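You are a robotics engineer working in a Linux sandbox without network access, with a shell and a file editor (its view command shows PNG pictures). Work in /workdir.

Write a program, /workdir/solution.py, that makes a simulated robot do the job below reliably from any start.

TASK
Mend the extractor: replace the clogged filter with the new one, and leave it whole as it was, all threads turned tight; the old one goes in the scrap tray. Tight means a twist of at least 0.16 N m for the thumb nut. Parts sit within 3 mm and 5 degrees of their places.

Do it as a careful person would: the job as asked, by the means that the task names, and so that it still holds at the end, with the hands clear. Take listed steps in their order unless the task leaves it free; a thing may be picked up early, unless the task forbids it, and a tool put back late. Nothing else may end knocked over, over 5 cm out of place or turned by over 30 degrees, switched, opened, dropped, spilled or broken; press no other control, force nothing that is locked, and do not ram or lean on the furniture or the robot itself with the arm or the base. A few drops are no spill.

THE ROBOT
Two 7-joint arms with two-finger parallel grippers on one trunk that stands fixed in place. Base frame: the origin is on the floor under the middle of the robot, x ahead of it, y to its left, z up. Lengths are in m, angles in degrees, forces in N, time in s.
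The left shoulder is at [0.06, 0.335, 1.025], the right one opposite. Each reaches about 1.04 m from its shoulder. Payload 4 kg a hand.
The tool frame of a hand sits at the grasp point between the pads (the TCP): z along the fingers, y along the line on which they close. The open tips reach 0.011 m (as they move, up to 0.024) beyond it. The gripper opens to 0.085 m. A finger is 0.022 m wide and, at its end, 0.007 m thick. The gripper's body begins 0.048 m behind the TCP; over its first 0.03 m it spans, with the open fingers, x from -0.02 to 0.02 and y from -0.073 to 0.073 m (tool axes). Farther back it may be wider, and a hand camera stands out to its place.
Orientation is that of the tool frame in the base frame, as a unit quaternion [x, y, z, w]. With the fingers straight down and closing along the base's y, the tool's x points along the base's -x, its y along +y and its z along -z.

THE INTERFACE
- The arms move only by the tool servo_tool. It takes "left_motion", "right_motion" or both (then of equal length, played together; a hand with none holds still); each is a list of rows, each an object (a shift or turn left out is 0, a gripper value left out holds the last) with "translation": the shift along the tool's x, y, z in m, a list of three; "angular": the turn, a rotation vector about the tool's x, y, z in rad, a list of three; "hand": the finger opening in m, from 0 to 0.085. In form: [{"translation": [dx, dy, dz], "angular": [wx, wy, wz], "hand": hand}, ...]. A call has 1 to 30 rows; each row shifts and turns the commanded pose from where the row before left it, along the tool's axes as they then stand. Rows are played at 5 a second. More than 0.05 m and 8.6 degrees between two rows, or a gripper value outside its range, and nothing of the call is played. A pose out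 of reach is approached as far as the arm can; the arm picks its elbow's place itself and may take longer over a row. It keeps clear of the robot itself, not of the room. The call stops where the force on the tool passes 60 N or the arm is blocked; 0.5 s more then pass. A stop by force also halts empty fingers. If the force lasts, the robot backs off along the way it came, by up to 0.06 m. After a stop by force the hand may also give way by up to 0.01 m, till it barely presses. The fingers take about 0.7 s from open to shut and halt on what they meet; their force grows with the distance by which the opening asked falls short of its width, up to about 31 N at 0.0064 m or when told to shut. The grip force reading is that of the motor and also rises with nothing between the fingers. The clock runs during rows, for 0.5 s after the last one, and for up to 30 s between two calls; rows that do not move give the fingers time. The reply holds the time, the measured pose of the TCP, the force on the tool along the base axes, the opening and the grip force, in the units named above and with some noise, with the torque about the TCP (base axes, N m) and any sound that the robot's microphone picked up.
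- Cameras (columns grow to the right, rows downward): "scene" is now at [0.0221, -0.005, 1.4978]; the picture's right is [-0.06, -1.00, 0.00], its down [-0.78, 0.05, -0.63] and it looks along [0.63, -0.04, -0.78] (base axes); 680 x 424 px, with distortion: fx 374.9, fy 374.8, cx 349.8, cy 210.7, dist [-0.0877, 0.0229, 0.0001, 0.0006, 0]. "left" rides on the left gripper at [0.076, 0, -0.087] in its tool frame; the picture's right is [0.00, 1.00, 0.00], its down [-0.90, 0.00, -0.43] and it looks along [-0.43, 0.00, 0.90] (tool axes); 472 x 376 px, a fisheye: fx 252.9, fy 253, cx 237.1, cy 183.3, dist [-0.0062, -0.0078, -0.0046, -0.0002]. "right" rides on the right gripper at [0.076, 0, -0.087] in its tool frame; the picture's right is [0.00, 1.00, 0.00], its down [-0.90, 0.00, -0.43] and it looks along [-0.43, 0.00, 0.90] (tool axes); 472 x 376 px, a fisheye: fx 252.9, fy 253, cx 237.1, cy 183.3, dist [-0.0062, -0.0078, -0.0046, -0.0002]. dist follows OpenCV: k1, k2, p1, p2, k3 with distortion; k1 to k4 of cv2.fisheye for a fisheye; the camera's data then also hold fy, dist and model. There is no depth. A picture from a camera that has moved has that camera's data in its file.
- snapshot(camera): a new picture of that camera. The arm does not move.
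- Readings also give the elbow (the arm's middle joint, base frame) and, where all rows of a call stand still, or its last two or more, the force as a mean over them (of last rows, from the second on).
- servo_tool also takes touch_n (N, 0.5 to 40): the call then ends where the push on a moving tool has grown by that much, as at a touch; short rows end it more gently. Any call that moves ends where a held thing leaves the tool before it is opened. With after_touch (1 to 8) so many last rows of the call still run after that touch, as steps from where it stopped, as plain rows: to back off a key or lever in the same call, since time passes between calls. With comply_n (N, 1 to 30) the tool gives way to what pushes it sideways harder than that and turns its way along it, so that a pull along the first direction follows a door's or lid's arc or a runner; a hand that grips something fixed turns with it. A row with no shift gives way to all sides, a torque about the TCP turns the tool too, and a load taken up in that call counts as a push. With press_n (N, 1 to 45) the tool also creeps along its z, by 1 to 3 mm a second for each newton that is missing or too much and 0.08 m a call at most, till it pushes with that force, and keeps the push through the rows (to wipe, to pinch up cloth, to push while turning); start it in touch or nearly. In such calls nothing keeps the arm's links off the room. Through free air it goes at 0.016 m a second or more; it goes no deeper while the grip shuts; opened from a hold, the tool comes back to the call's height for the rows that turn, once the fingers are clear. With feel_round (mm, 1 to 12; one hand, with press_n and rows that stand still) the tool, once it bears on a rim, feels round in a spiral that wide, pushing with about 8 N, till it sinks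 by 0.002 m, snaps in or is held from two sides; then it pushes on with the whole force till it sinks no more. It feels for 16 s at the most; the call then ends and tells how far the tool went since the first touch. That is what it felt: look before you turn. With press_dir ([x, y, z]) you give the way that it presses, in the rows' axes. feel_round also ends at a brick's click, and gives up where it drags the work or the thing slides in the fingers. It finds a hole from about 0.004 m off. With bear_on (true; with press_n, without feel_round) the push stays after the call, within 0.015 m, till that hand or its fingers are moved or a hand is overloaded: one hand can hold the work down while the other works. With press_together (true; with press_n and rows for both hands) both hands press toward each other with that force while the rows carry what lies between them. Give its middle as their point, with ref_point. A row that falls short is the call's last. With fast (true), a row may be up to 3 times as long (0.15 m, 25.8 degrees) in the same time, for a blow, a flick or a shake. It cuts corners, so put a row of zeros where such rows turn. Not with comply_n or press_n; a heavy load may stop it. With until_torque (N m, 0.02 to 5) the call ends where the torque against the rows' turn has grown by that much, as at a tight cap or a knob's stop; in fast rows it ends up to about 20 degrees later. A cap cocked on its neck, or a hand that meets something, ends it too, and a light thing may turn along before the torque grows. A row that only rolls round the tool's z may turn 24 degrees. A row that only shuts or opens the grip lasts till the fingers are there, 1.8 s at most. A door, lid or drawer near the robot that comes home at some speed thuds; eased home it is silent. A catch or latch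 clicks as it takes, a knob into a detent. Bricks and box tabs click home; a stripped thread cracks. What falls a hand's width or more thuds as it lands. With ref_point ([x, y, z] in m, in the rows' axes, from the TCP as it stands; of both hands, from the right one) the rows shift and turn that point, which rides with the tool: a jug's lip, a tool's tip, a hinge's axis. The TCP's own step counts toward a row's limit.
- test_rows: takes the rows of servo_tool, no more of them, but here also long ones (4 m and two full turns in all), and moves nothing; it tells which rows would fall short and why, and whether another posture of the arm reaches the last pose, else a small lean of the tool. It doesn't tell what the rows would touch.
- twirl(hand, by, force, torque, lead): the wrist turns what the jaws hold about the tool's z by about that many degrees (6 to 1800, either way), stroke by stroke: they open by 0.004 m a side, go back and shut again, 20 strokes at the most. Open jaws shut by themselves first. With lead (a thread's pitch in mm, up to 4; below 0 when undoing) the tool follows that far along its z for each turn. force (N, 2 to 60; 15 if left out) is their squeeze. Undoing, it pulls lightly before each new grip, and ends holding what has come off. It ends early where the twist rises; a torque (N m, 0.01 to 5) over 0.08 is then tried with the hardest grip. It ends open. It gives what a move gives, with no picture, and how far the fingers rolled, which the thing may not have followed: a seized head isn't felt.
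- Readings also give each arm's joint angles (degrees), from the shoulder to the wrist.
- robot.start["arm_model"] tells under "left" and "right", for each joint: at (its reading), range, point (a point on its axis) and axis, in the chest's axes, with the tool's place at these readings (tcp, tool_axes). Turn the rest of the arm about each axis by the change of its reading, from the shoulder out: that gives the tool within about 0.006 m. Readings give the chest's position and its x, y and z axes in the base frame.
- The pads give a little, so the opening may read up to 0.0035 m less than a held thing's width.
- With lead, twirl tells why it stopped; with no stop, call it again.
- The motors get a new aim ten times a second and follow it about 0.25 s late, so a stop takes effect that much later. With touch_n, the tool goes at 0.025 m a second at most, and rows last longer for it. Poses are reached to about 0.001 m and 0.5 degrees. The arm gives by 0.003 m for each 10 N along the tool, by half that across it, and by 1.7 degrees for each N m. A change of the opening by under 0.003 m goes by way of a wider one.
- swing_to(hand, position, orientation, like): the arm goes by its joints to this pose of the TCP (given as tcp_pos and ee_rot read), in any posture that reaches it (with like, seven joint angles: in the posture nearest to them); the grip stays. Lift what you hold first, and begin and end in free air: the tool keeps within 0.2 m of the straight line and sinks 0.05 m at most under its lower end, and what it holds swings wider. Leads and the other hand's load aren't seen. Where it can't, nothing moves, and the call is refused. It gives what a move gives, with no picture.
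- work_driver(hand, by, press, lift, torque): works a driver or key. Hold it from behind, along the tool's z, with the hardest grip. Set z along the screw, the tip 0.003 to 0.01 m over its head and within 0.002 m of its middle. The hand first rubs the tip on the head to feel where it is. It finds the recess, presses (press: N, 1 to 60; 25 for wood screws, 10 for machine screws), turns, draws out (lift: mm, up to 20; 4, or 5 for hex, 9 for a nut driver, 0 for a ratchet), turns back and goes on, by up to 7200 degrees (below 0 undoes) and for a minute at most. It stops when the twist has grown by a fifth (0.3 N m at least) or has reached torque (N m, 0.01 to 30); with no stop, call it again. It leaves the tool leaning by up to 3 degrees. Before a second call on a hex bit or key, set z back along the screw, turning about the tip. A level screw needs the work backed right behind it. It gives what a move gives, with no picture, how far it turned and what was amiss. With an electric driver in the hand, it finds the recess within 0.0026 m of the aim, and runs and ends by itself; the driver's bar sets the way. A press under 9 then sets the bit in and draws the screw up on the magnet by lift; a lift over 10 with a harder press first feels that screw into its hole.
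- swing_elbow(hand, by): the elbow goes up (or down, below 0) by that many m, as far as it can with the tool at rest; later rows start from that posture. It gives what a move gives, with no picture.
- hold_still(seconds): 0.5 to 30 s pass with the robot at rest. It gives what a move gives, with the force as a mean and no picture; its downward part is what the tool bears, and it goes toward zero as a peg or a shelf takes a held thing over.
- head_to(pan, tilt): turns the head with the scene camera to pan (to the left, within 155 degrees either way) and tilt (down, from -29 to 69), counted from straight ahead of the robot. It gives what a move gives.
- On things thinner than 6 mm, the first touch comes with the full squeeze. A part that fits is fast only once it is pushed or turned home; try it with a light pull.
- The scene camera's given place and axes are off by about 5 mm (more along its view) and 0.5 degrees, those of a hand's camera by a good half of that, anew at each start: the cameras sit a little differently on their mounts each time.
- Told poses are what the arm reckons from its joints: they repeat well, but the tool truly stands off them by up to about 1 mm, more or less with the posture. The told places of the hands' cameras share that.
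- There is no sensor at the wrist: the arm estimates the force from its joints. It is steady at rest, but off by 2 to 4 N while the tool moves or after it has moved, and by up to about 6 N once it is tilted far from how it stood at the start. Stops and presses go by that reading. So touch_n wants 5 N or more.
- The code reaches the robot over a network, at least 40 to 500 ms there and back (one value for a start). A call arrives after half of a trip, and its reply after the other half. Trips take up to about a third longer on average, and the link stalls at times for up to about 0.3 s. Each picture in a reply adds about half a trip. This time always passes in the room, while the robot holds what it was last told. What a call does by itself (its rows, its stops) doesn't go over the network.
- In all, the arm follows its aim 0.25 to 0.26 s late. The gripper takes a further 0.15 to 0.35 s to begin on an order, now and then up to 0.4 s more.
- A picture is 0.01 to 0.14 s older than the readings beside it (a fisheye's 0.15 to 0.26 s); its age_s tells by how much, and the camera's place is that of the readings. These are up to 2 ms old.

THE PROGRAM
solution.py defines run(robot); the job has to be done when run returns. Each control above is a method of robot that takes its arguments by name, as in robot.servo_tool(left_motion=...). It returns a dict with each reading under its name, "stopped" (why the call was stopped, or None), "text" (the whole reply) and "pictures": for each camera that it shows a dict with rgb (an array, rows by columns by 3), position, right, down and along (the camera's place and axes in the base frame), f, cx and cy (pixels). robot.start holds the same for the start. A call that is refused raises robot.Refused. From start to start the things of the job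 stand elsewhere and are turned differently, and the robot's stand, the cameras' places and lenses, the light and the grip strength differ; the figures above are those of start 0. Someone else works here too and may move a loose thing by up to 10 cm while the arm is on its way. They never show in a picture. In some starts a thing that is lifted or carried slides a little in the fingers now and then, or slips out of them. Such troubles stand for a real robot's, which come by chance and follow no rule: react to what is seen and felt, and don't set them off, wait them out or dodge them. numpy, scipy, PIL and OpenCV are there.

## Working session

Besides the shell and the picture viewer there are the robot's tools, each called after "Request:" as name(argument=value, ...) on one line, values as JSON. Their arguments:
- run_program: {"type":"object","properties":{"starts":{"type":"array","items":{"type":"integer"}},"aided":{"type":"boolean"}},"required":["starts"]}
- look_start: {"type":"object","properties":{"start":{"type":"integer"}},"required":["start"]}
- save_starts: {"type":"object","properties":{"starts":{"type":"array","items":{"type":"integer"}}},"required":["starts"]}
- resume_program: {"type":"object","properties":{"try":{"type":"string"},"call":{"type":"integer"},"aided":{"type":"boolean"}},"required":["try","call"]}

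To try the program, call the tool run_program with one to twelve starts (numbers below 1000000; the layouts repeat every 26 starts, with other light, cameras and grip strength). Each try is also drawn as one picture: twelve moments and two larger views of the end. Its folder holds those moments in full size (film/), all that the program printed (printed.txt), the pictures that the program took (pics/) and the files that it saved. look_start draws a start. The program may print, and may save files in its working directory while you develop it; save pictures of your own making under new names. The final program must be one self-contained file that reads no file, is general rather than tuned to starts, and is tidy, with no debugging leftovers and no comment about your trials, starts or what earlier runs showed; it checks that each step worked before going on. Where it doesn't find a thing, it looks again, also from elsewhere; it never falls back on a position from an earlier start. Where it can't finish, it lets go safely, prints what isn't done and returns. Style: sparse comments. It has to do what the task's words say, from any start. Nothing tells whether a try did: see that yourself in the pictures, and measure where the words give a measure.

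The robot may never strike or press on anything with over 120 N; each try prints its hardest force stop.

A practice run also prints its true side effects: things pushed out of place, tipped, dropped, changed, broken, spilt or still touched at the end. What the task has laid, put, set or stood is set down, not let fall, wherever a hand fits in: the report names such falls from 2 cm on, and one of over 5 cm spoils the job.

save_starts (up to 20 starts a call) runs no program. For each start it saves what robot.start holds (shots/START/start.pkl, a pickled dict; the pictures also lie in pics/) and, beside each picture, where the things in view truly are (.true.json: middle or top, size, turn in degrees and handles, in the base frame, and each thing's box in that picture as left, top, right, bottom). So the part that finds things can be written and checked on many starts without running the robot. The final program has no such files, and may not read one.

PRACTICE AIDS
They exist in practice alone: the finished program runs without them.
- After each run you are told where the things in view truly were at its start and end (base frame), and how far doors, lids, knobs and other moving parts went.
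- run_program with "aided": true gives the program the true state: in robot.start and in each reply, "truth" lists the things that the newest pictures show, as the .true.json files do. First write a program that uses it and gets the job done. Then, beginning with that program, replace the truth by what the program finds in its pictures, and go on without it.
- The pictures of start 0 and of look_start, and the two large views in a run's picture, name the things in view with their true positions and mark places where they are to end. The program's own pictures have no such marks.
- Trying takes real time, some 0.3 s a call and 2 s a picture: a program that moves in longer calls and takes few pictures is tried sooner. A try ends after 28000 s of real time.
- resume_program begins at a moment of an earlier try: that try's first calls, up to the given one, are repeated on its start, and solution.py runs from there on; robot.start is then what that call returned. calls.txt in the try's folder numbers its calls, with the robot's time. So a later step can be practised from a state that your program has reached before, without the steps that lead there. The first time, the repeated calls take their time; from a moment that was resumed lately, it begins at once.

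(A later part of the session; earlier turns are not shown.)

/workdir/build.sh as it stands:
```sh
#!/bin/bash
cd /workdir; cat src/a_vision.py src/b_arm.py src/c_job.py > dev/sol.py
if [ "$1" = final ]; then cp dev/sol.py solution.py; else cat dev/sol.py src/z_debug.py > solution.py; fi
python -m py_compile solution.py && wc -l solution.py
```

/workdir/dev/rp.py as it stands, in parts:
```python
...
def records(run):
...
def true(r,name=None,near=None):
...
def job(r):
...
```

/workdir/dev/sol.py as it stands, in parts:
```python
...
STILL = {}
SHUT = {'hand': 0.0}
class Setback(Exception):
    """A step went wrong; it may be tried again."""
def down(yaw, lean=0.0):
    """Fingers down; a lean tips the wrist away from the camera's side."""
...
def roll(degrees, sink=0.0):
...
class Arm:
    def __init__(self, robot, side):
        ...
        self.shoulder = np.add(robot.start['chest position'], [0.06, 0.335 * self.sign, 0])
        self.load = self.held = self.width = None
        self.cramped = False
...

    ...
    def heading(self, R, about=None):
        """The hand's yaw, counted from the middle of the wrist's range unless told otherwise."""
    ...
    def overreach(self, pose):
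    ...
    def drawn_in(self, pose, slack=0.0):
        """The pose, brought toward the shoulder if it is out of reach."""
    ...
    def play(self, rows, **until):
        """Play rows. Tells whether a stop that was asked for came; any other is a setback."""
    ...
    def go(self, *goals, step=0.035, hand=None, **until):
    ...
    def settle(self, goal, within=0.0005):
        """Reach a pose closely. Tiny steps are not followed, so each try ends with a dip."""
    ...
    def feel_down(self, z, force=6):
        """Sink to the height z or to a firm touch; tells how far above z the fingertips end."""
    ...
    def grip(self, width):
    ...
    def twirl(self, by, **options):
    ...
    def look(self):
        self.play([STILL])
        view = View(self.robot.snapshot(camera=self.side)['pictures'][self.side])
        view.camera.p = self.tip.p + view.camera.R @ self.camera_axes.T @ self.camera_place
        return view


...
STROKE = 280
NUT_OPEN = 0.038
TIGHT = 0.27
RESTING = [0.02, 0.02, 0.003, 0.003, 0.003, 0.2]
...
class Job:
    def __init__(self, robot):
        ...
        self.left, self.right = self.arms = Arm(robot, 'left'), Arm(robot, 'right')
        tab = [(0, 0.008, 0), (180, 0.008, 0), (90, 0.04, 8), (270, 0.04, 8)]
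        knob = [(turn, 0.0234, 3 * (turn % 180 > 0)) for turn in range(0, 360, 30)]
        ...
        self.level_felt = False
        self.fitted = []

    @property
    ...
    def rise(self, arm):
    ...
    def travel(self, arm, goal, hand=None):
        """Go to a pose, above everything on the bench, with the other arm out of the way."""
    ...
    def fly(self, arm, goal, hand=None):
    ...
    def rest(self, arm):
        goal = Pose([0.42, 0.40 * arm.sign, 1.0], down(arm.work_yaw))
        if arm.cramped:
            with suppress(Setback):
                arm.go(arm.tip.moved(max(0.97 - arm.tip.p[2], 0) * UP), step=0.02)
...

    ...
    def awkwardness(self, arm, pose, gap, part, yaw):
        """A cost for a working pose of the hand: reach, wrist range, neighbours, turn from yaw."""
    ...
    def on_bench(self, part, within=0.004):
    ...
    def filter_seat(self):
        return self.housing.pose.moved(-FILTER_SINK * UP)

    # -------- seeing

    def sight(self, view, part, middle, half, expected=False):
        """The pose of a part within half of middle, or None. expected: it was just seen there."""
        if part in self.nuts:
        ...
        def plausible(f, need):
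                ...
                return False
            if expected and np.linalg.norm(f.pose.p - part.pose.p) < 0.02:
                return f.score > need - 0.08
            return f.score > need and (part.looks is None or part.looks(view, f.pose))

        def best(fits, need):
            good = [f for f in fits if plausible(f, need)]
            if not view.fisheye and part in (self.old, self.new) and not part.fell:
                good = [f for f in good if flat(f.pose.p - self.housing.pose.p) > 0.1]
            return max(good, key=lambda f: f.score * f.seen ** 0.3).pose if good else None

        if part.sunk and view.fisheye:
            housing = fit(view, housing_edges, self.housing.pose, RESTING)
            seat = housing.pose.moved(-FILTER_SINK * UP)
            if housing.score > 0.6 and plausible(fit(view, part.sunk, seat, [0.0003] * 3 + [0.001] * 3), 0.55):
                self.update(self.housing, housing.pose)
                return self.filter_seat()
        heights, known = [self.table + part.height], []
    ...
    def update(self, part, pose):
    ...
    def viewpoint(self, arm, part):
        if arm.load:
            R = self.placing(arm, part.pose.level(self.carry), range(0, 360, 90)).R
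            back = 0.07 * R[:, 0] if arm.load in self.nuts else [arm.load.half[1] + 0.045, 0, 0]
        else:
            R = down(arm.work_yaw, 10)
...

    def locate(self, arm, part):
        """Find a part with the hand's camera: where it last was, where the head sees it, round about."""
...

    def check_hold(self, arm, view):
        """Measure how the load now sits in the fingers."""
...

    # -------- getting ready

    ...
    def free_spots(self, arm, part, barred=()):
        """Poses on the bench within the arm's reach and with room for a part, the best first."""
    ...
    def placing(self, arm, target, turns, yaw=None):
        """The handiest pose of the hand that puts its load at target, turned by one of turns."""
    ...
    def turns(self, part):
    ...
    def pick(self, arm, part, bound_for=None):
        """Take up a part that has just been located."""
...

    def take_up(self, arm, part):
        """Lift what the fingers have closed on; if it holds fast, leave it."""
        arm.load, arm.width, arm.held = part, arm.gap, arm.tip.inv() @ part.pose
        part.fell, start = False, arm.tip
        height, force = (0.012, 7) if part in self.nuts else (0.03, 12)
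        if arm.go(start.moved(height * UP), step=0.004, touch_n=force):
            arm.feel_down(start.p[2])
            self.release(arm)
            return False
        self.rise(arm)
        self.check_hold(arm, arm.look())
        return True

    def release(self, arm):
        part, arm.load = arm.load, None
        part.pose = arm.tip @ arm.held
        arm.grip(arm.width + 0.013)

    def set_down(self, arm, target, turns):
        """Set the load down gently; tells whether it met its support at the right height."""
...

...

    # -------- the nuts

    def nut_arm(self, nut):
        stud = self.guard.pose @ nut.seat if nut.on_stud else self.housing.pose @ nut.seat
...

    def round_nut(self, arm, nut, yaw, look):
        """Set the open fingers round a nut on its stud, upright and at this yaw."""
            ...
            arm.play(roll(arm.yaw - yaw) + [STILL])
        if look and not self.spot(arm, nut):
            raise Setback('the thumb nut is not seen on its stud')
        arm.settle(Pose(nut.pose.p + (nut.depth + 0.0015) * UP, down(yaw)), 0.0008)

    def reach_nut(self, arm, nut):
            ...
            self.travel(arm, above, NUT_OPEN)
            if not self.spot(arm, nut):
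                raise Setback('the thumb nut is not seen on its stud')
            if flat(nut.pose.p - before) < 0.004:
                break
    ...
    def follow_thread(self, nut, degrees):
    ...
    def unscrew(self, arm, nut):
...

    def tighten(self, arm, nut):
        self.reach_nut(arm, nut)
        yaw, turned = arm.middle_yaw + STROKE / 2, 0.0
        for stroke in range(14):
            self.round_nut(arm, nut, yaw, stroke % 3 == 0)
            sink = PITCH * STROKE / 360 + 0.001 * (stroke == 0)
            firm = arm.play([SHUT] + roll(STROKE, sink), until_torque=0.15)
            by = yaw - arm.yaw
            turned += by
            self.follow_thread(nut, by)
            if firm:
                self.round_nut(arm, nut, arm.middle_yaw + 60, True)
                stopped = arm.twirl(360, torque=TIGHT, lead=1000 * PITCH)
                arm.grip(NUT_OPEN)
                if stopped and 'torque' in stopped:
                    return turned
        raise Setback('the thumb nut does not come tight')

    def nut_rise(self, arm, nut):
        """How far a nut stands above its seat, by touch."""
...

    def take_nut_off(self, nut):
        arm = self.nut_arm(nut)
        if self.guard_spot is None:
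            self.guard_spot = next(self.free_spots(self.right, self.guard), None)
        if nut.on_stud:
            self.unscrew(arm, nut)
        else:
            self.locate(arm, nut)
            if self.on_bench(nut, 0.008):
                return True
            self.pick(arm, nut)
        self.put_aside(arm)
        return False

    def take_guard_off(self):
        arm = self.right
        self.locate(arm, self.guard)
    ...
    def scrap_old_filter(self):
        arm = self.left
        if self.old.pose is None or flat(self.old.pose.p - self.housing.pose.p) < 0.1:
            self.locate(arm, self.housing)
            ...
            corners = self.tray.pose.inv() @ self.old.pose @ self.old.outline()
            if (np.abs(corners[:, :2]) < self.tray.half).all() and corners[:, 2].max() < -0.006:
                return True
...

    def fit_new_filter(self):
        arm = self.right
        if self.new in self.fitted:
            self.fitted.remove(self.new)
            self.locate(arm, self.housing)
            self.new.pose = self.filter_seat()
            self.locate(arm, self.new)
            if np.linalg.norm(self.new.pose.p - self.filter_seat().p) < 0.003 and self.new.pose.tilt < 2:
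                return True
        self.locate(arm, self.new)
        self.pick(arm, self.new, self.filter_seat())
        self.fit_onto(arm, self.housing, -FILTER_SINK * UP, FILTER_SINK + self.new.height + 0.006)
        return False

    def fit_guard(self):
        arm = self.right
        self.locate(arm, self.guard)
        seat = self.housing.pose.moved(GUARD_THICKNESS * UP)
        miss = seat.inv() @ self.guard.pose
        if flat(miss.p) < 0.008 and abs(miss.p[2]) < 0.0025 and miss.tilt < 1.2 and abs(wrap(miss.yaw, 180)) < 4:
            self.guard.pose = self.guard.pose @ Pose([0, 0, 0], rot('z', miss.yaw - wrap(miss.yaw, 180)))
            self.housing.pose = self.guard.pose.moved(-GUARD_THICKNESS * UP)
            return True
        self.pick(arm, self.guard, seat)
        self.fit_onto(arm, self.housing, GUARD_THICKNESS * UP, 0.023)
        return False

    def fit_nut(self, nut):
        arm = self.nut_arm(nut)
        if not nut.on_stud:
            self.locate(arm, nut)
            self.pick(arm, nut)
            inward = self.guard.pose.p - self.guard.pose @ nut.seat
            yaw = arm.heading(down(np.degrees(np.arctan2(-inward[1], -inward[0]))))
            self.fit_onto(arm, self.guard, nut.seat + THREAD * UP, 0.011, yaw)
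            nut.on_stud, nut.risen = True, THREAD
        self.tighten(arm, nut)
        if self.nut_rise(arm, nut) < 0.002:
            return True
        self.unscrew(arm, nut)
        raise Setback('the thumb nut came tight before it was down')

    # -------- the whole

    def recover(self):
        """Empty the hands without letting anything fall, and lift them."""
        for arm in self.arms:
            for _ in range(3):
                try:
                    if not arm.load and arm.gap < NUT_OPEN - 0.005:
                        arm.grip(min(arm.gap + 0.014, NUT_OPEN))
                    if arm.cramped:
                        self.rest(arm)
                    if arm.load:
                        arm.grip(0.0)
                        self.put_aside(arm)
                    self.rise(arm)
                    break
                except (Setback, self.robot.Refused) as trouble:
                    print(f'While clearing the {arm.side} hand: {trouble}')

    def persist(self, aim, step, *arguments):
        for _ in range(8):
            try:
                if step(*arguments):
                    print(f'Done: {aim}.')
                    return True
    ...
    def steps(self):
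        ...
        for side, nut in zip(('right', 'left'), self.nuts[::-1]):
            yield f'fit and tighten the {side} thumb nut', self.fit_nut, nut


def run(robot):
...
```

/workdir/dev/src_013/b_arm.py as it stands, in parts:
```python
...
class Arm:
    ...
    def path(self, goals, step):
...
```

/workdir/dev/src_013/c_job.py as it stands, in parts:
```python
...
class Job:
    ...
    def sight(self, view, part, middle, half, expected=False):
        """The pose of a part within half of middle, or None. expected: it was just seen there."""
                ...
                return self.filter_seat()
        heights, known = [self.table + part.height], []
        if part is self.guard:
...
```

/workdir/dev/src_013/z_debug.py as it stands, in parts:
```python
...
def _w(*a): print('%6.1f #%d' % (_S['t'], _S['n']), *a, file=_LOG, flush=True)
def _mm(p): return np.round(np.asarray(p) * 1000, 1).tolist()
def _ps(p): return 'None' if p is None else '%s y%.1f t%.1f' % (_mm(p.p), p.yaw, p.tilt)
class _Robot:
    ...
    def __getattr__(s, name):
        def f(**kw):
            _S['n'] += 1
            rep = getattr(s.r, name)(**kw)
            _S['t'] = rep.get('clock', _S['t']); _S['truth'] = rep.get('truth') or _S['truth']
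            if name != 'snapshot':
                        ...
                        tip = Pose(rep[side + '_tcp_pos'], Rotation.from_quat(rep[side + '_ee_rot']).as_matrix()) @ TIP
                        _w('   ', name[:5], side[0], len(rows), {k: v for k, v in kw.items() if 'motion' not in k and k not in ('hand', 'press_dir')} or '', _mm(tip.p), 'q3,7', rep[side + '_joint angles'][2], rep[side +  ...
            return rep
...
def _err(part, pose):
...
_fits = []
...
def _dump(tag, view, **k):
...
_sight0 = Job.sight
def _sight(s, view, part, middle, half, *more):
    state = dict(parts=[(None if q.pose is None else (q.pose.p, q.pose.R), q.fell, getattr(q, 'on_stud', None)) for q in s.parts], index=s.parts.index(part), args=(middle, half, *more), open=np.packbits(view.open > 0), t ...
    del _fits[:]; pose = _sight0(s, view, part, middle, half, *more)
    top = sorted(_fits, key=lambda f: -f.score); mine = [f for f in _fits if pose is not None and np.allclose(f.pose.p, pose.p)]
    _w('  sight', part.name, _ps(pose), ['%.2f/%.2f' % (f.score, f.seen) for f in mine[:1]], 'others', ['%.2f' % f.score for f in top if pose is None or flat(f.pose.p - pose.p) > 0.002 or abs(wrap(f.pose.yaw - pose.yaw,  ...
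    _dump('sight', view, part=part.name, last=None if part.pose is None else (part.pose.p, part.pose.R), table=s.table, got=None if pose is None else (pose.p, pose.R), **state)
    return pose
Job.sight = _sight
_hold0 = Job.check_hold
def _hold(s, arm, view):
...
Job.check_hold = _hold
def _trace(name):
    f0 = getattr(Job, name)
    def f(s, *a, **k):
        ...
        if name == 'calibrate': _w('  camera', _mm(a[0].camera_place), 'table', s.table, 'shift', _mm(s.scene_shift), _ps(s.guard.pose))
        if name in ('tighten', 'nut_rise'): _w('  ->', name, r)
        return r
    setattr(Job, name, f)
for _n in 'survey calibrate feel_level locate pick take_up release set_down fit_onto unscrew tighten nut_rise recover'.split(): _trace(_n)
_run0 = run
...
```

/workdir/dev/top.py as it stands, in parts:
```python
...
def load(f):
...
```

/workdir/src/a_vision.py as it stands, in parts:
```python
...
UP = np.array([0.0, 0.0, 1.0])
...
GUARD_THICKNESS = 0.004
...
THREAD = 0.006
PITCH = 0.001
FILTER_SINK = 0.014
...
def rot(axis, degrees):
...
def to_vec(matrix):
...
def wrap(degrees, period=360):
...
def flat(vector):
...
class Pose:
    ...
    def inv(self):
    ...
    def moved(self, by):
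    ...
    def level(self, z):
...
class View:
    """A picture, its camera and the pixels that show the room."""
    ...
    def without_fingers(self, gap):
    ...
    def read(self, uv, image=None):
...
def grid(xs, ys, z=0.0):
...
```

```bash
cd /workdir && python - <<'E'
def sub(f,a,b,n=1):
    s=open(f).read(); assert s.count(a)>=1,(f,a); assert n!=1 or s.count(a)==1,(f,a,s.count(a)); open(f,'w').write(s.replace(a,b))
def between(f,a,b,new):
    s=open(f).read(); i=s.index(a); j=s.index(b,i); open(f,'w').write(s[:i]+new+s[j:])
A,B,C='src/a_vision.py','src/b_arm.py','src/c_job.py'
sub(B,"self.load = self.held = self.width = None","self.load = self.held = self.width = self.view = self.hold_view = None")
sub(B,'''        view = View(self.robot.snapshot(camera=self.side)['pictures'][self.side])
        view.camera.p = self.tip.p + view.camera.R @ self.camera_axes.T @ self.camera_place
''','''        self.view = view = View(self.robot.snapshot(camera=self.side)['pictures'][self.side])
        view.camera.p = self.tip.p + view.camera.R @ self.camera_axes.T @ self.camera_place
''')
sub(C,"TIGHT = 0.27","TIGHT = 0.25")
sub(C,"tab = [(0, 0.008, 0), (180, 0.008, 0), (90, 0.04, 8), (270, 0.04, 8)]","tab = [(0, 0.008, 0), (180, 0.008, 0)]")
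sub(C,"        self.fitted = []\n","")
sub(C,'''        if arm.cramped:
            with suppress''','''        if arm.load and not arm.cramped:
            self.fly(arm, arm.drawn_in(Pose([self.housing.pose.p[0] - 0.06, 0.38 * arm.sign, self.carry], arm.tip.R)))
        elif arm.cramped:
            with suppress''')
sub(C,'''        return self.housing.pose.moved(-FILTER_SINK * UP)
''','''        return self.housing.pose.moved(-FILTER_SINK * UP)

    def guard_seated(self):
        miss = self.housing.pose.moved(GUARD_THICKNESS * UP).inv() @ self.guard.pose
        return flat(miss.p) < 0.006 and abs(miss.p[2]) < 0.0025 and miss.tilt < 1.2 and abs(wrap(miss.yaw, 180)) < 4
''')
sub(C,'''            if expected and np.linalg.norm(f.pose.p - part.pose.p) < 0.02:
                return f.score > need - 0.08
''','''            if expected and np.linalg.norm(f.pose.p - part.pose.p) < 0.012:
                return f.score > need - 0.2
''')
sub(C,'''            if not view.fisheye and part in (self.old, self.new) and not part.fell:
                good = [f for f in good if flat(f.pose.p - self.housing.pose.p) > 0.1]
''','''            if part.sunk and view.fisheye:
                # The rim of the recess has a filter's outline too.
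                good = [f for f in good if f.pose.tilt > 5 or np.linalg.norm(f.pose.p - self.housing.pose.p) > 0.008]
            elif part.sunk and not part.fell:
                good = [f for f in good if flat(f.pose.p - self.housing.pose.p) > 0.1]
''')
sub(C,'''            if housing.score > 0.6 and plausible(fit(view, part.sunk, seat, [0.0003] * 3 + [0.001] * 3), 0.55):
''','''            sunk = fit(view, part.sunk, seat, [0.0003] * 3 + [0.001] * 3)
            if housing.score > 0.72 and sunk.score > 0.33 and sunk.seen > 0.3 and (expected or part.looks(view, seat)):
''')
sub(C,'''            R = self.placing(arm, part.pose.level(self.carry), range(0, 360, 90)).R
            back = 0.07 * R[:, 0] if arm.load in self.nuts else [arm.load.half[1] + 0.045, 0, 0]
''','''            R = rot('z', arm.work_yaw - arm.heading(arm.held.R.T)) @ arm.held.R.T
            back = 0.07 * R[:, 0] if arm.load in self.nuts else [arm.load.half[1] + 0.045, 0, 0]
''')
between(C,"    def check_hold(self, arm, view):","    # -------- getting ready",'''    def measure_hold(self, arm):
        """Measure in the newest picture how the load sits in the fingers."""
        part, view, start = arm.load, arm.view, arm.tip @ arm.held
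        if part in self.nuts:
            spread = [0.002, 0.0005, 0.0005, 0.002, 0.02, 0.001]
        else:
            spread, view = [0.005, 0.001, 0.005, 0.001, 0.15, 0.01], view.without_fingers(arm.gap)
        found = fit(view, part.edges, start, spread, arm.tip.R)
        if found.score < 0.72:
            spread = [0.005, 0.001, 0.005, 0.002, 0.15, 0.01]
            slides = [arm.tip @ Pose([x, 0, z], rot('y', pitch)) @ arm.held for x in (-0.006, 0, 0.006)
                      for z in (0, 0.005) for pitch in (-24, -12, 0, 12, 24)]
            slid = max((fit(view, part.edges, s, spread, arm.tip.R) for s in slides), key=lambda f: f.score)
            found = slid if slid.score > found.score + 0.06 else found
        if found.score < 0.5:
            raise Setback(f'the {part.name} is not seen in the fingers')
        arm.held, arm.hold_view = arm.tip.inv() @ found.pose, view

    def pleats_kept(self, arm):
        """Whether the held filter looks in the newest picture as it did in the one before."""
        corners = arm.hold_view.camera @ arm.view.camera.inv() @ arm.tip @ arm.held @ grid(*[(-0.055, 0.055)] * 2)
        kept = same_pleats(arm.hold_view, arm.view, corners)
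        if kept:
            arm.hold_view = arm.view.without_fingers(arm.gap)
        return kept

    def hold_kept(self, arm):
        """Whether the load sits in the fingers as it did; if not, it is measured anew."""
        before = arm.held
        if arm.load is not self.new:
            self.measure_hold(arm)
            change = before.inv() @ arm.held
            return np.linalg.norm(change.p) < 0.0015 and change.tilt < 3
        if self.pleats_kept(arm):
            return True
        # The dark filter's outline shows only against the bare bench.
        self.hover(arm, self.parking(arm), self.turns(arm.load), arm.yaw)
        return False

''')
between(C,"    def take_up(self, arm, part):","    def release(self, arm):",'''    def take_up(self, arm, part):
        """Lift what the fingers have closed on; if it holds fast, leave it."""
        arm.load, arm.width, arm.held = part, arm.gap, arm.tip.inv() @ part.pose
        arm.held.p[1] = 0
        part.fell, start = False, arm.tip
        height, force = (0.012, 7) if part in self.nuts else (0.03, 12)
        if arm.go(start.moved(height * UP), step=0.004, touch_n=force):
            arm.feel_down(start.p[2])
            self.release(arm)
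            return False
        if part is not self.new:
            self.rise(arm)
        arm.look()
        self.measure_hold(arm)
        return True

''')
between(C,"    def set_down(self, arm, target, turns):","    # -------- the nuts",'''    def hover(self, arm, target, turns, yaw=None):
        self.travel(arm, self.placing(arm, target, turns, yaw).moved(0.035 * UP))
        arm.look()
        self.measure_hold(arm)

    def set_down(self, arm, target, turns):
        """Set the load down gently; tells whether it met its support at the right height."""
        part = arm.load
        self.hover(arm, target, turns)
        goal = self.placing(arm, target, turns, arm.yaw)
        arm.go(goal.moved(0.02 * UP), step=0.02)
        if arm.feel_down(goal.p[2] - 0.004) > 0.008:
            return False
        self.release(arm)
        self.update(part, part.pose.level(target.p[2]))
        self.rise(arm)
        return True

    def parking(self, arm, barred=()):
        for spot in self.free_spots(arm, arm.load, barred):
            pose = self.placing(arm, spot, self.turns(arm.load))
            if self.awkwardness(arm, pose, arm.width + 0.02, arm.load, arm.heading(pose.R)) < 1.5:
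                return spot
        raise Setback(f'there is no free place for the {arm.load.name}')

    def put_aside(self, arm):
        barred = []
        for _ in range(3):
            barred.append(self.parking(arm, barred))
            if self.set_down(arm, barred[-1], self.turns(arm.load)):
                return
        raise Setback(f'the {arm.load.name} does not get down onto the bench')

    def fit_onto(self, arm, base, place, drop, yaw=None):
        """Bring the load to its place on base, from drop above it, and let go once it is down."""
        part, misses = arm.load, 0

        def goal():
            target = base.pose.level(base.pose.p[2]) @ Pose(place)
            return self.placing(arm, target, self.turns(part), yaw)

        for _ in range(7):
            self.locate(arm, base)
            if base is self.guard and not self.guard_seated():
                raise Setback('the guard is no longer on the studs')
            if not self.hold_kept(arm):
                continue
            if arm.overreach(goal().moved(drop * UP)) > 0.007:
                raise Setback(f'the {part.name} is held too awkwardly')
            self.travel(arm, goal().moved((drop + 0.003) * UP))
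            before, view = goal(), arm.look()
            if not self.hold_kept(arm):
                continue
            if base is self.guard and not (self.spot(arm, base, view) and flat(goal().p - before.p) < 0.003):
                continue
            arm.settle(goal().moved(drop * UP))
            z = goal().p[2]
            arm.feel_down(z - 0.003)
            if z + 0.0025 < arm.tip.p[2] < z + drop - 0.005:
                arm.play([STILL] * 10, press_n=8, feel_round=3, press_dir=(-UP @ arm.tip.R).tolist())
            if arm.tip.p[2] < z + 0.0025 and (part is not self.new or arm.look() and self.pleats_kept(arm)):
                self.release(arm)
                self.rise(arm)
                return
            misses += 1
            if misses == 3:
                break
        raise Setback(f'the {part.name} does not go into its place')

''')
between(C,"    def nut_arm(self, nut):","    def round_nut(",'''    def stud(self, nut):
        return self.housing.pose @ (nut.seat + GUARD_THICKNESS * UP)

    def nut_arm(self, nut):
        return min(self.arms, key=lambda arm: flat(self.stud(nut) - arm.shoulder))

    def find_nut(self, arm, nut):
        self.locate(arm, nut)
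        if flat(nut.pose.p - self.stud(nut)) < 0.005 and nut.pose.p[2] > self.stud(nut)[2] - 0.003:
            nut.on_stud, nut.fell = True, False

    def spot_on_stud(self, arm, nut):
        if not self.spot(arm, nut) or flat(nut.pose.p - self.stud(nut)) > 0.007:
            nut.on_stud, nut.fell = False, True
            raise Setback('the thumb nut is not seen on its stud')

''')
sub(C,'''        if look and not self.spot(arm, nut):
            raise Setback('the thumb nut is not seen on its stud')
''','''        if look:
            self.spot_on_stud(arm, nut)
''')
sub(C,'''            if not self.spot(arm, nut):
                raise Setback('the thumb nut is not seen on its stud')
            if flat(nut.pose.p - before) < 0.004:''','''            self.spot_on_stud(arm, nut)
            if flat(nut.pose.p - before) < 0.004:''')
between(C,"    def tighten(self, arm, nut):","    def nut_rise(",'''    def tighten(self, arm, nut):
        self.reach_nut(arm, nut)
        yaw = arm.middle_yaw + STROKE / 2
        for stroke in range(13):
            self.round_nut(arm, nut, yaw, stroke % 3 == 0)
            sink = PITCH * STROKE / 360 + 0.001 * (stroke == 0)
            firm = arm.play([SHUT] + roll(STROKE, sink), until_torque=TIGHT)
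            self.follow_thread(nut, yaw - arm.yaw)
            if firm or stroke > 7:
                self.round_nut(arm, nut, arm.middle_yaw + 60, True)
                stopped = arm.twirl(360, torque=TIGHT if stroke < 10 else 0.2, lead=1000 * PITCH)
                arm.grip(NUT_OPEN)
                if stopped and 'torque' in stopped:
                    return
                self.follow_thread(nut, 360)
        raise Setback('the thumb nut does not come tight')

''')
between(C,"    def take_nut_off(self, nut):","    def take_guard_off(",'''    def take_nut_off(self, nut):
        arm = self.nut_arm(nut)
        if self.guard_spot is None:
            self.guard_spot = next(self.free_spots(self.right, self.guard), None)
        if not nut.on_stud:
            self.find_nut(arm, nut)
            if self.on_bench(nut, 0.008):
                return True
        if nut.on_stud:
            self.unscrew(arm, nut)
        else:
            self.pick(arm, nut)
        self.put_aside(arm)
        return False

''')
sub(C,"if (np.abs(corners[:, :2]) < self.tray.half).all() and corners[:, 2].max() < -0.006:",
      "if (np.abs(corners[:, :2]) < self.tray.half).all() and corners[:, 2].max() < -0.006 and not self.old.fell:")
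between(C,"    def fit_new_filter(self):","    # -------- the whole",'''    def fit_new_filter(self):
        arm = self.right
        if flat(self.new.pose.p - self.housing.pose.p) < 0.02 and not self.new.fell:
            self.locate(arm, self.housing)
            self.new.pose = self.filter_seat()
        self.locate(arm, self.new)
        if np.linalg.norm(self.new.pose.p - self.filter_seat().p) < 0.001 and not self.new.fell:
            return True
        from_bench = self.on_bench(self.new)
        self.pick(arm, self.new, self.filter_seat())
        if from_bench:
            self.fit_onto(arm, self.housing, -FILTER_SINK * UP, FILTER_SINK + self.new.height + 0.02)
        else:
            self.put_aside(arm)
        return False

    def fit_guard(self):
        arm = self.right
        self.locate(arm, self.guard)
        if self.guard_seated() and not self.guard.fell:
            turn = self.housing.pose.yaw - self.guard.pose.yaw
            self.guard.pose = self.guard.pose @ Pose([0, 0, 0], rot('z', turn - wrap(turn, 180)))
            self.housing.pose = self.guard.pose.moved(-GUARD_THICKNESS * UP)
            return True
        self.pick(arm, self.guard, self.housing.pose.moved(GUARD_THICKNESS * UP))
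        self.fit_onto(arm, self.housing, GUARD_THICKNESS * UP, 0.023)
        return False

    def fit_nut(self, nut):
        arm = self.nut_arm(nut)
        if not self.guard_seated() and not self.fit_guard():
            return False
        if not nut.on_stud:
            self.find_nut(arm, nut)
        if not nut.on_stud:
            self.pick(arm, nut)
            outward = self.stud(nut) - self.housing.pose.p
            yaw = arm.heading(down(np.degrees(np.arctan2(outward[1], outward[0]))))
            self.fit_onto(arm, self.guard, nut.seat + THREAD * UP, 0.011, yaw)
            nut.on_stud, nut.risen = True, THREAD
        self.tighten(arm, nut)
        if self.nut_rise(arm, nut) < 0.002:
            return True
        self.unscrew(arm, nut)
        raise Setback('the thumb nut came tight before it was down')

''')
between(C,"    def recover(self):","    def persist(",'''    def recover(self):
        """Empty the hands without letting anything fall, and lift them."""
        for arm in self.arms:
            for attempt in range(4):
                try:
                    if not arm.load and arm.gap < NUT_OPEN - 0.005:
                        arm.grip(min(arm.gap + 0.014, NUT_OPEN))
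                    if arm.cramped:
                        self.rest(arm)
                    if arm.load and attempt < 2:
                        arm.grip(0.0)
                        self.put_aside(arm)
                    elif arm.load:
                        arm.load.fell = True
                        arm.feel_down(self.table)
                        self.release(arm)
                    self.rise(arm)
                    break
                except (Setback, self.robot.Refused) as trouble:
                    print(f'While clearing the {arm.side} hand: {trouble}')

''')
sub(C,'''            yield f'fit and tighten the {side} thumb nut', self.fit_nut, nut
''','''            yield f'fit and tighten the {side} thumb nut', self.fit_nut, nut
        yield 'see that the clogged filter is still in the scrap tray', self.scrap_old_filter
''')
sub(C,"if self.old.pose is None or flat(self.old.pose.p - self.housing.pose.p) < 0.1:","if self.old.pose is None:")
D='src/z_debug.py'
between(D,"_hold0 = Job.check_hold","def _trace(name):",'''_hold0 = Job.measure_hold
def _hold(s, arm):
    view = arm.view
    del _fits[:]; before = arm.tip @ arm.held
    _dump('hold', view, part=arm.load.name, tip=(arm.tip.p, arm.tip.R), held=(arm.held.p, arm.held.R), gap=arm.gap, truth=_S['truth'])
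    try: _hold0(s, arm)
    finally:
        now = arm.tip @ arm.held
        _w('  hold', arm.load.name, 'change', _mm((now.p - before.p) @ arm.tip.R), np.round(np.degrees(to_vec(now.R @ before.R.T) @ arm.tip.R), 1).tolist(), '%.2f' % max(f.score for f in _fits), len(_fits), _ps(now), _err(arm.load, now))
Job.measure_hold = _hold
_kept0 = Job.pleats_kept
_corr0 = np.corrcoef
def _kept(s, arm):
    _dump('hold', arm.view, part=arm.load.name, tip=(arm.tip.p, arm.tip.R), held=(arm.held.p, arm.held.R), gap=arm.gap, truth=_S['truth'])
    m = []
    def corr(*a): c = _corr0(*a); m.append(c[0, 1]); return c
    np.corrcoef = corr
    k = _kept0(s, arm); np.corrcoef = _corr0
    _w('  pleats', k, np.round(m[8:11], 2), 'max %.2f' % max(m), _ps(arm.tip @ arm.held), _err(arm.load, arm.tip @ arm.held))
    return k
Job.pleats_kept = _kept
''')
sub(D,"            _S['n'] += 1\n","            _S['n'] += 1\n            if _S['t'] > 2000: raise SystemError('too long')\n")
sub(D,"'gap', rep[side + '_finger_gap'],","'gap', rep[side + '_finger_gap'], rep[side + '_grip_force'],")
sub(D,"if name in ('tighten', 'nut_rise')","if name in ('nut_rise',)")
sub(D,"take_up release set_down","take_up release hover set_down")
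E
./build.sh && sed -n '/def scrap_old_filter/,/def fit_new/p' src/c_job.py; python -m pyflakes dev/sol.py 2>&1 | head
```

```text
1401 solution.py
    def scrap_old_filter(self):
        arm = self.left
        if self.old.pose is None:
            self.locate(arm, self.housing)
            self.old.pose = self.filter_seat()
        self.locate(arm, self.old)
        if flat(self.old.pose.p - self.housing.pose.p) > 0.1:
            self.locate(arm, self.tray)
            corners = self.tray.pose.inv() @ self.old.pose @ self.old.outline()
            if (np.abs(corners[:, :2]) < self.tray.half).all() and corners[:, 2].max() < -0.006 and not self.old.fell:
                return True
        self.pick(arm, self.old)
        self.locate(arm, self.tray)
        floor = self.tray.pose.level(self.table + self.tray.height - TRAY_DEPTH + self.old.height)
        inward = floor.R[:, 0] * np.sign(floor.R[:, 0] @ (arm.shoulder - floor.p))
        if not self.set_down(arm, floor.moved(0.012 * inward), range(0, 360, 90)):
            raise Setback('the clogged filter does not get down into the tray')
        return False

    def fit_new_filter(self):
python3.13: No module named pyflakes
```

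```bash
cd /workdir && cat > dev/ed.py <<'E'
def sub(f,a,b,n=1):
    s=open(f).read(); assert s.count(a)>=1,(f,a); assert n!=1 or s.count(a)==1,(f,a,s.count(a)); open(f,'w').write(s.replace(a,b))
def between(f,a,b,new):
    s=open(f).read(); i=s.index(a); j=s.index(b,i); open(f,'w').write(s[:i]+new+s[j:])
A,B,C,D='src/a_vision.py','src/b_arm.py','src/c_job.py','src/z_debug.py'
E
python - <<'E'
import sys; sys.path[:0]=['dev']
from ed import *
between(C,"        if part.sunk and view.fisheye:\n            housing = fit","        heights, known =",'''        rim = None
        if part.sunk and view.fisheye and not (expected and self.on_bench(part, 0.02)):
            rim = self.sight(view, self.housing, self.housing.pose.p, half, expected)
        if rim is not None:
            seat = rim.moved(-FILTER_SINK * UP)
            sunk = fit(view, part.sunk, seat, [0.0003] * 3 + [0.001] * 3)
            if sunk.score > 0.33 and sunk.seen > 0.5 and (expected or part.looks(view, seat)):
                self.update(self.housing, rim)
                return self.filter_seat()
''')
sub(C,'''            if part.sunk and view.fisheye:
                # The rim of the recess has a filter's outline too.
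                good = [f for f in good if f.pose.tilt > 5 or np.linalg.norm(f.pose.p - self.housing.pose.p) > 0.008]
            elif part.sunk and not part.fell:
''','''            if rim is not None:
                # The rim of the recess has a filter's outline too.
                good = [f for f in good if f.pose.tilt > 5 or np.linalg.norm(f.pose.p - rim.p) > 0.008]
            if part.sunk and not view.fisheye and not part.fell:
''')
sub(C,'''        if self.old.pose is None:
            self.locate(arm, self.housing)
            self.old.pose = self.filter_seat()
''','''        self.old.pose = self.old.pose or self.filter_seat()
''')
sub(C,'''        if flat(self.new.pose.p - self.housing.pose.p) < 0.02 and not self.new.fell:
            self.locate(arm, self.housing)
            self.new.pose = self.filter_seat()
''','')
sub(D,"del _fits[:]; pose = _sight0(s, view, part, middle, half, *more)","n0 = len(_fits) if _S['k'] else 0; del _fits[n0:]; _S['k'] += 1\n    try: pose = _sight0(s, view, part, middle, half, *more)\n    finally: _S['k'] -= 1")
sub(D,"    _dump('sight', view,","    if _S['k']: del _fits[n0:]\n    _dump('sight', view,")
E
./build.sh; cat > dev/t24.py <<'E'
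import sys; sys.path[:0]=['dev']
from rp import *
import time
names=sys.argv[1].split(',')
for run in sys.argv[2:]:
    seen=set()
    for r in records(run):
        if 'got' not in r or r['part'] not in names: continue
        T=true(r,near=r['last'][0] if r['last'] else None); v=view(r)
        if T is None: continue
        key=(r['part'],tuple(np.round(T.p,2)),tuple(np.round(v.camera.p*30)))
        if key in seen: continue
        seen.add(key)
        j,part=job(r); t=time.time(); p=j.sight(v,part,*r['args'])
        f=lambda p:None if p is None else np.round((p-T.p)*1000,1).tolist()
        print(run,r['n'],r['part'],np.round(T.p,3),r['args'][2:],'was',f(r['got'] and r['got'][0]),'now',f(p and p.p),p and 'tilt %.0f'%p.tilt,'%.1fs'%(time.time()-t))
E
python dev/t24.py 'new filter,clogged filter' 013_start0 013_start3 013_start16 013_start22 | cut -c1-170
```

```text
1401 solution.py
013_start0 4 new filter [ 0.57  -0.232  0.752] () was [-2.4, 5.5, 0.5] now [-2.4, 5.5, 0.5] tilt 0 0.7s
013_start0 152 clogged filter [0.647 0.046 0.804] (False,) was [0.8, 0.3, -0.2] now [0.8, 0.3, -0.2] tilt 0 0.7s
013_start0 155 clogged filter [0.647 0.046 0.804] (True,) was [0.6, -0.0, -0.4] now [0.6, -0.0, -0.4] tilt 0 0.7s
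013_start0 176 clogged filter [0.596 0.271 0.756] (False,) was [0.6, 1.0, 0.0] now [0.6, 1.0, 0.0] tilt 0 1.7s
013_start0 183 new filter [ 0.57  -0.232  0.752] (False,) was [-0.6, 0.3, -0.2] now [-0.6, 0.3, -0.5] tilt 0 1.4s
013_start0 186 new filter [ 0.57  -0.232  0.752] (True,) was [-0.3, 0.0, 0.0] now [-0.3, 0.0, 0.0] tilt 0 0.7s
013_start0 285 new filter [ 0.724 -0.107  0.752] (False,) was [-0.1, 0.3, 0.3] now [-0.1, 0.3, -0.1] tilt 0 1.4s
013_start0 288 new filter [ 0.724 -0.107  0.752] (True,) was [0.3, -0.2, 0.1] now [0.3, -0.3, 0.1] tilt 0 0.8s
013_start0 390 new filter [ 0.724 -0.101  0.752] (False,) was [0.1, -0.2, -0.2] now [0.1, -0.1, -0.6] tilt 0 1.5s
013_start0 393 new filter [ 0.724 -0.101  0.752] (False,) was [-0.0, -0.1, 0.2] now [-0.0, -0.2, -0.2] tilt 0 1.5s
013_start0 396 new filter [ 0.724 -0.101  0.752] (True,) was [0.5, -0.3, 0.1] now [0.5, -0.3, 0.1] tilt 0 0.8s
013_start0 510 new filter [ 0.725 -0.113  0.752] (False,) was [-0.6, 0.1, 0.9] now [-0.6, 0.1, 0.5] tilt 0 1.5s
013_start0 608 new filter [0.646 0.045 0.804] (False,) was [0.9, 0.8, 13.8] now [1.2, 0.4, -0.4] tilt 0 0.8s
013_start0 611 new filter [0.646 0.045 0.804] (False,) was [0.9, 0.7, 13.8] now [1.1, 0.2, -0.3] tilt 0 0.8s
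013_start0 614 new filter [0.646 0.045 0.804] (True,) was [1.0, 0.3, -0.2] now [1.0, 0.3, -0.2] tilt 0 0.8s
013_start0 617 new filter [0.646 0.045 0.804] (True,) was [0.4, 0.8, 0.8] now [1.0, 0.1, 0.0] tilt 0 0.8s
013_start0 681 new filter [0.662 0.045 0.819] (False,) was None now None None 6.8s
013_start0 684 new filter [0.662 0.045 0.819] () was [-20.7, -0.7, 23.4] now [-20.7, -0.7, 23.4] tilt 10 5.9s
013_start0 687 new filter [0.662 0.045 0.819] (False,) was None now None None 6.9s
013_start0 690 new filter [0.662 0.045 0.819] (False,) was [-4.3, 1.5, 8.9] now None None 7.0s
013_start0 693 new filter [0.662 0.045 0.819] (False,) was [-157.3, -93.4, -63.2] now None None 6.8s
013_start0 696 new filter [0.662 0.045 0.819] (False,) was [-20.4, -1.8, 22.0] now [-20.3, -2.8, 21.9] tilt 8 7.0s
013_start0 699 new filter [0.662 0.045 0.819] (False,) was [-158.8, -127.0, -52.4] now None None 6.5s
013_start0 702 new filter [0.662 0.045 0.819] (False,) was [-20.7, -4.3, 21.5] now [-21.8, -4.6, 22.8] tilt 3 6.9s
013_start0 708 new filter [0.662 0.045 0.819] (False,) was [5.8, -0.3, -11.9] now None None 7.1s
013_start0 714 new filter [0.662 0.045 0.819] (False,) was None now None None 7.2s
013_start0 732 new filter [0.662 0.045 0.819] (False,) was None now None None 7.2s
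013_start0 735 new filter [0.662 0.045 0.819] (False,) was [9.5, -1.3, -6.6] now None None 6.7s
013_start3 4 new filter [ 0.611 -0.206  0.752] () was [9.5, -7.2, -4.5] now [9.5, -7.2, -4.5] tilt 0 0.7s
013_start3 146 clogged filter [ 0.698 -0.005  0.804] (False,) was [-0.7, -0.5, 14.2] now [-0.7, -0.0, 0.4] tilt 0 0.9s
013_start3 149 clogged filter [ 0.698 -0.005  0.804] (True,) was [-0.2, -0.1, 0.4] now [-0.2, -0.1, 0.4] tilt 0 0.9s
013_start3 152 clogged filter [ 0.698 -0.005  0.804] (True,) was [-0.5, -0.1, 0.5] now [-0.5, -0.1, 0.5] tilt 0 0.8s
013_start3 173 clogged filter [0.64  0.183 0.756] (False,) was [-1.0, -0.1, 0.4] now [-1.0, -0.1, 0.4] tilt 0 2.0s
013_start3 180 new filter [ 0.611 -0.206  0.752] (False,) was [0.4, 0.6, 0.0] now [0.4, 0.5, -0.1] tilt 0 1.6s
013_start3 183 new filter [ 0.611 -0.206  0.752] (True,) was [0.3, -0.3, 0.3] now [0.4, -0.3, 0.3] tilt 0 0.7s
013_start3 272 new filter [ 0.697 -0.006  0.804] (False,) was [0.6, 0.4, 0.4] now [0.6, 0.4, 0.4] tilt 0 0.8s
013_start16 4 new filter [ 0.714 -0.141  0.752] () was [10.2, 2.1, 2.5] now [10.2, 2.1, 2.5] tilt 0 0.8s
013_start16 150 clogged filter [0.697 0.095 0.804] (False,) was [0.6, 0.5, -1.3] now [0.6, 0.5, -1.3] tilt 0 0.7s
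013_start16 153 clogged filter [0.697 0.095 0.804] (True,) was [0.2, 0.4, -0.8] now [0.2, 0.4, -0.8] tilt 0 0.7s
013_start16 174 clogged filter [0.623 0.276 0.756] (False,) was [0.5, 1.4, -0.9] now [0.5, 1.4, -0.9] tilt 0 1.8s
013_start16 181 new filter [ 0.714 -0.141  0.752] (False,) was [0.3, -0.1, -1.6] now [0.2, -0.1, -1.7] tilt 0 1.5s
013_start16 184 new filter [ 0.714 -0.141  0.752] (True,) was [0.7, -0.3, -1.1] now [0.6, -0.3, -1.2] tilt 0 0.7s
013_start16 209 new filter [0.697 0.095 0.804] (False,) was [0.7, -0.5, -1.2] now [0.7, -0.5, -1.2] tilt 0 0.8s
013_start22 4 new filter [ 0.759 -0.212  0.752] () was [1.0, 1.9, 1.3] now [1.0, 1.9, 1.3] tilt 0 0.7s
013_start22 152 clogged filter [0.697 0.045 0.804] (False,) was [0.3, -1.0, -0.8] now [0.3, -1.0, -0.8] tilt 0 0.7s
013_start22 155 clogged filter [0.697 0.045 0.804] (True,) was [0.2, -0.8, -0.9] now [0.2, -0.8, -0.9] tilt 0 1.0s
013_start22 176 clogged filter [0.708 0.244 0.756] (False,) was [-0.4, -0.3, -0.5] now [-0.4, -0.3, -0.5] tilt 1 9.7s
013_start22 183 new filter [ 0.759 -0.212  0.752] (False,) was [0.5, 0.4, -0.4] now [0.4, 0.5, -0.7] tilt 0 1.5s
013_start22 186 new filter [ 0.759 -0.212  0.752] (True,) was [0.6, 0.2, -0.3] now [0.5, 0.2, -0.3] tilt 0 0.8s
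013_start22 254 new filter [0.698 0.045 0.804] (False,) was [-0.4, 0.5, 13.8] now [-0.5, 0.1, -0.4] tilt 0 0.9s
013_start22 260 new filter [0.698 0.045 0.804] (True,) was [-0.2, 0.7, 13.4] now [-0.3, 0.2, -0.4] tilt 0 0.8s
013_start22 342 new filter [ 0.526 -0.303  0.752] (False,) was [4.9, 1.0, -1.7] now [4.9, 0.9, -2.2] tilt 0 1.4s
013_start22 345 new filter [ 0.526 -0.303  0.752] (True,) was None now [5.0, 0.6, -3.3] tilt 0 0.8s
```

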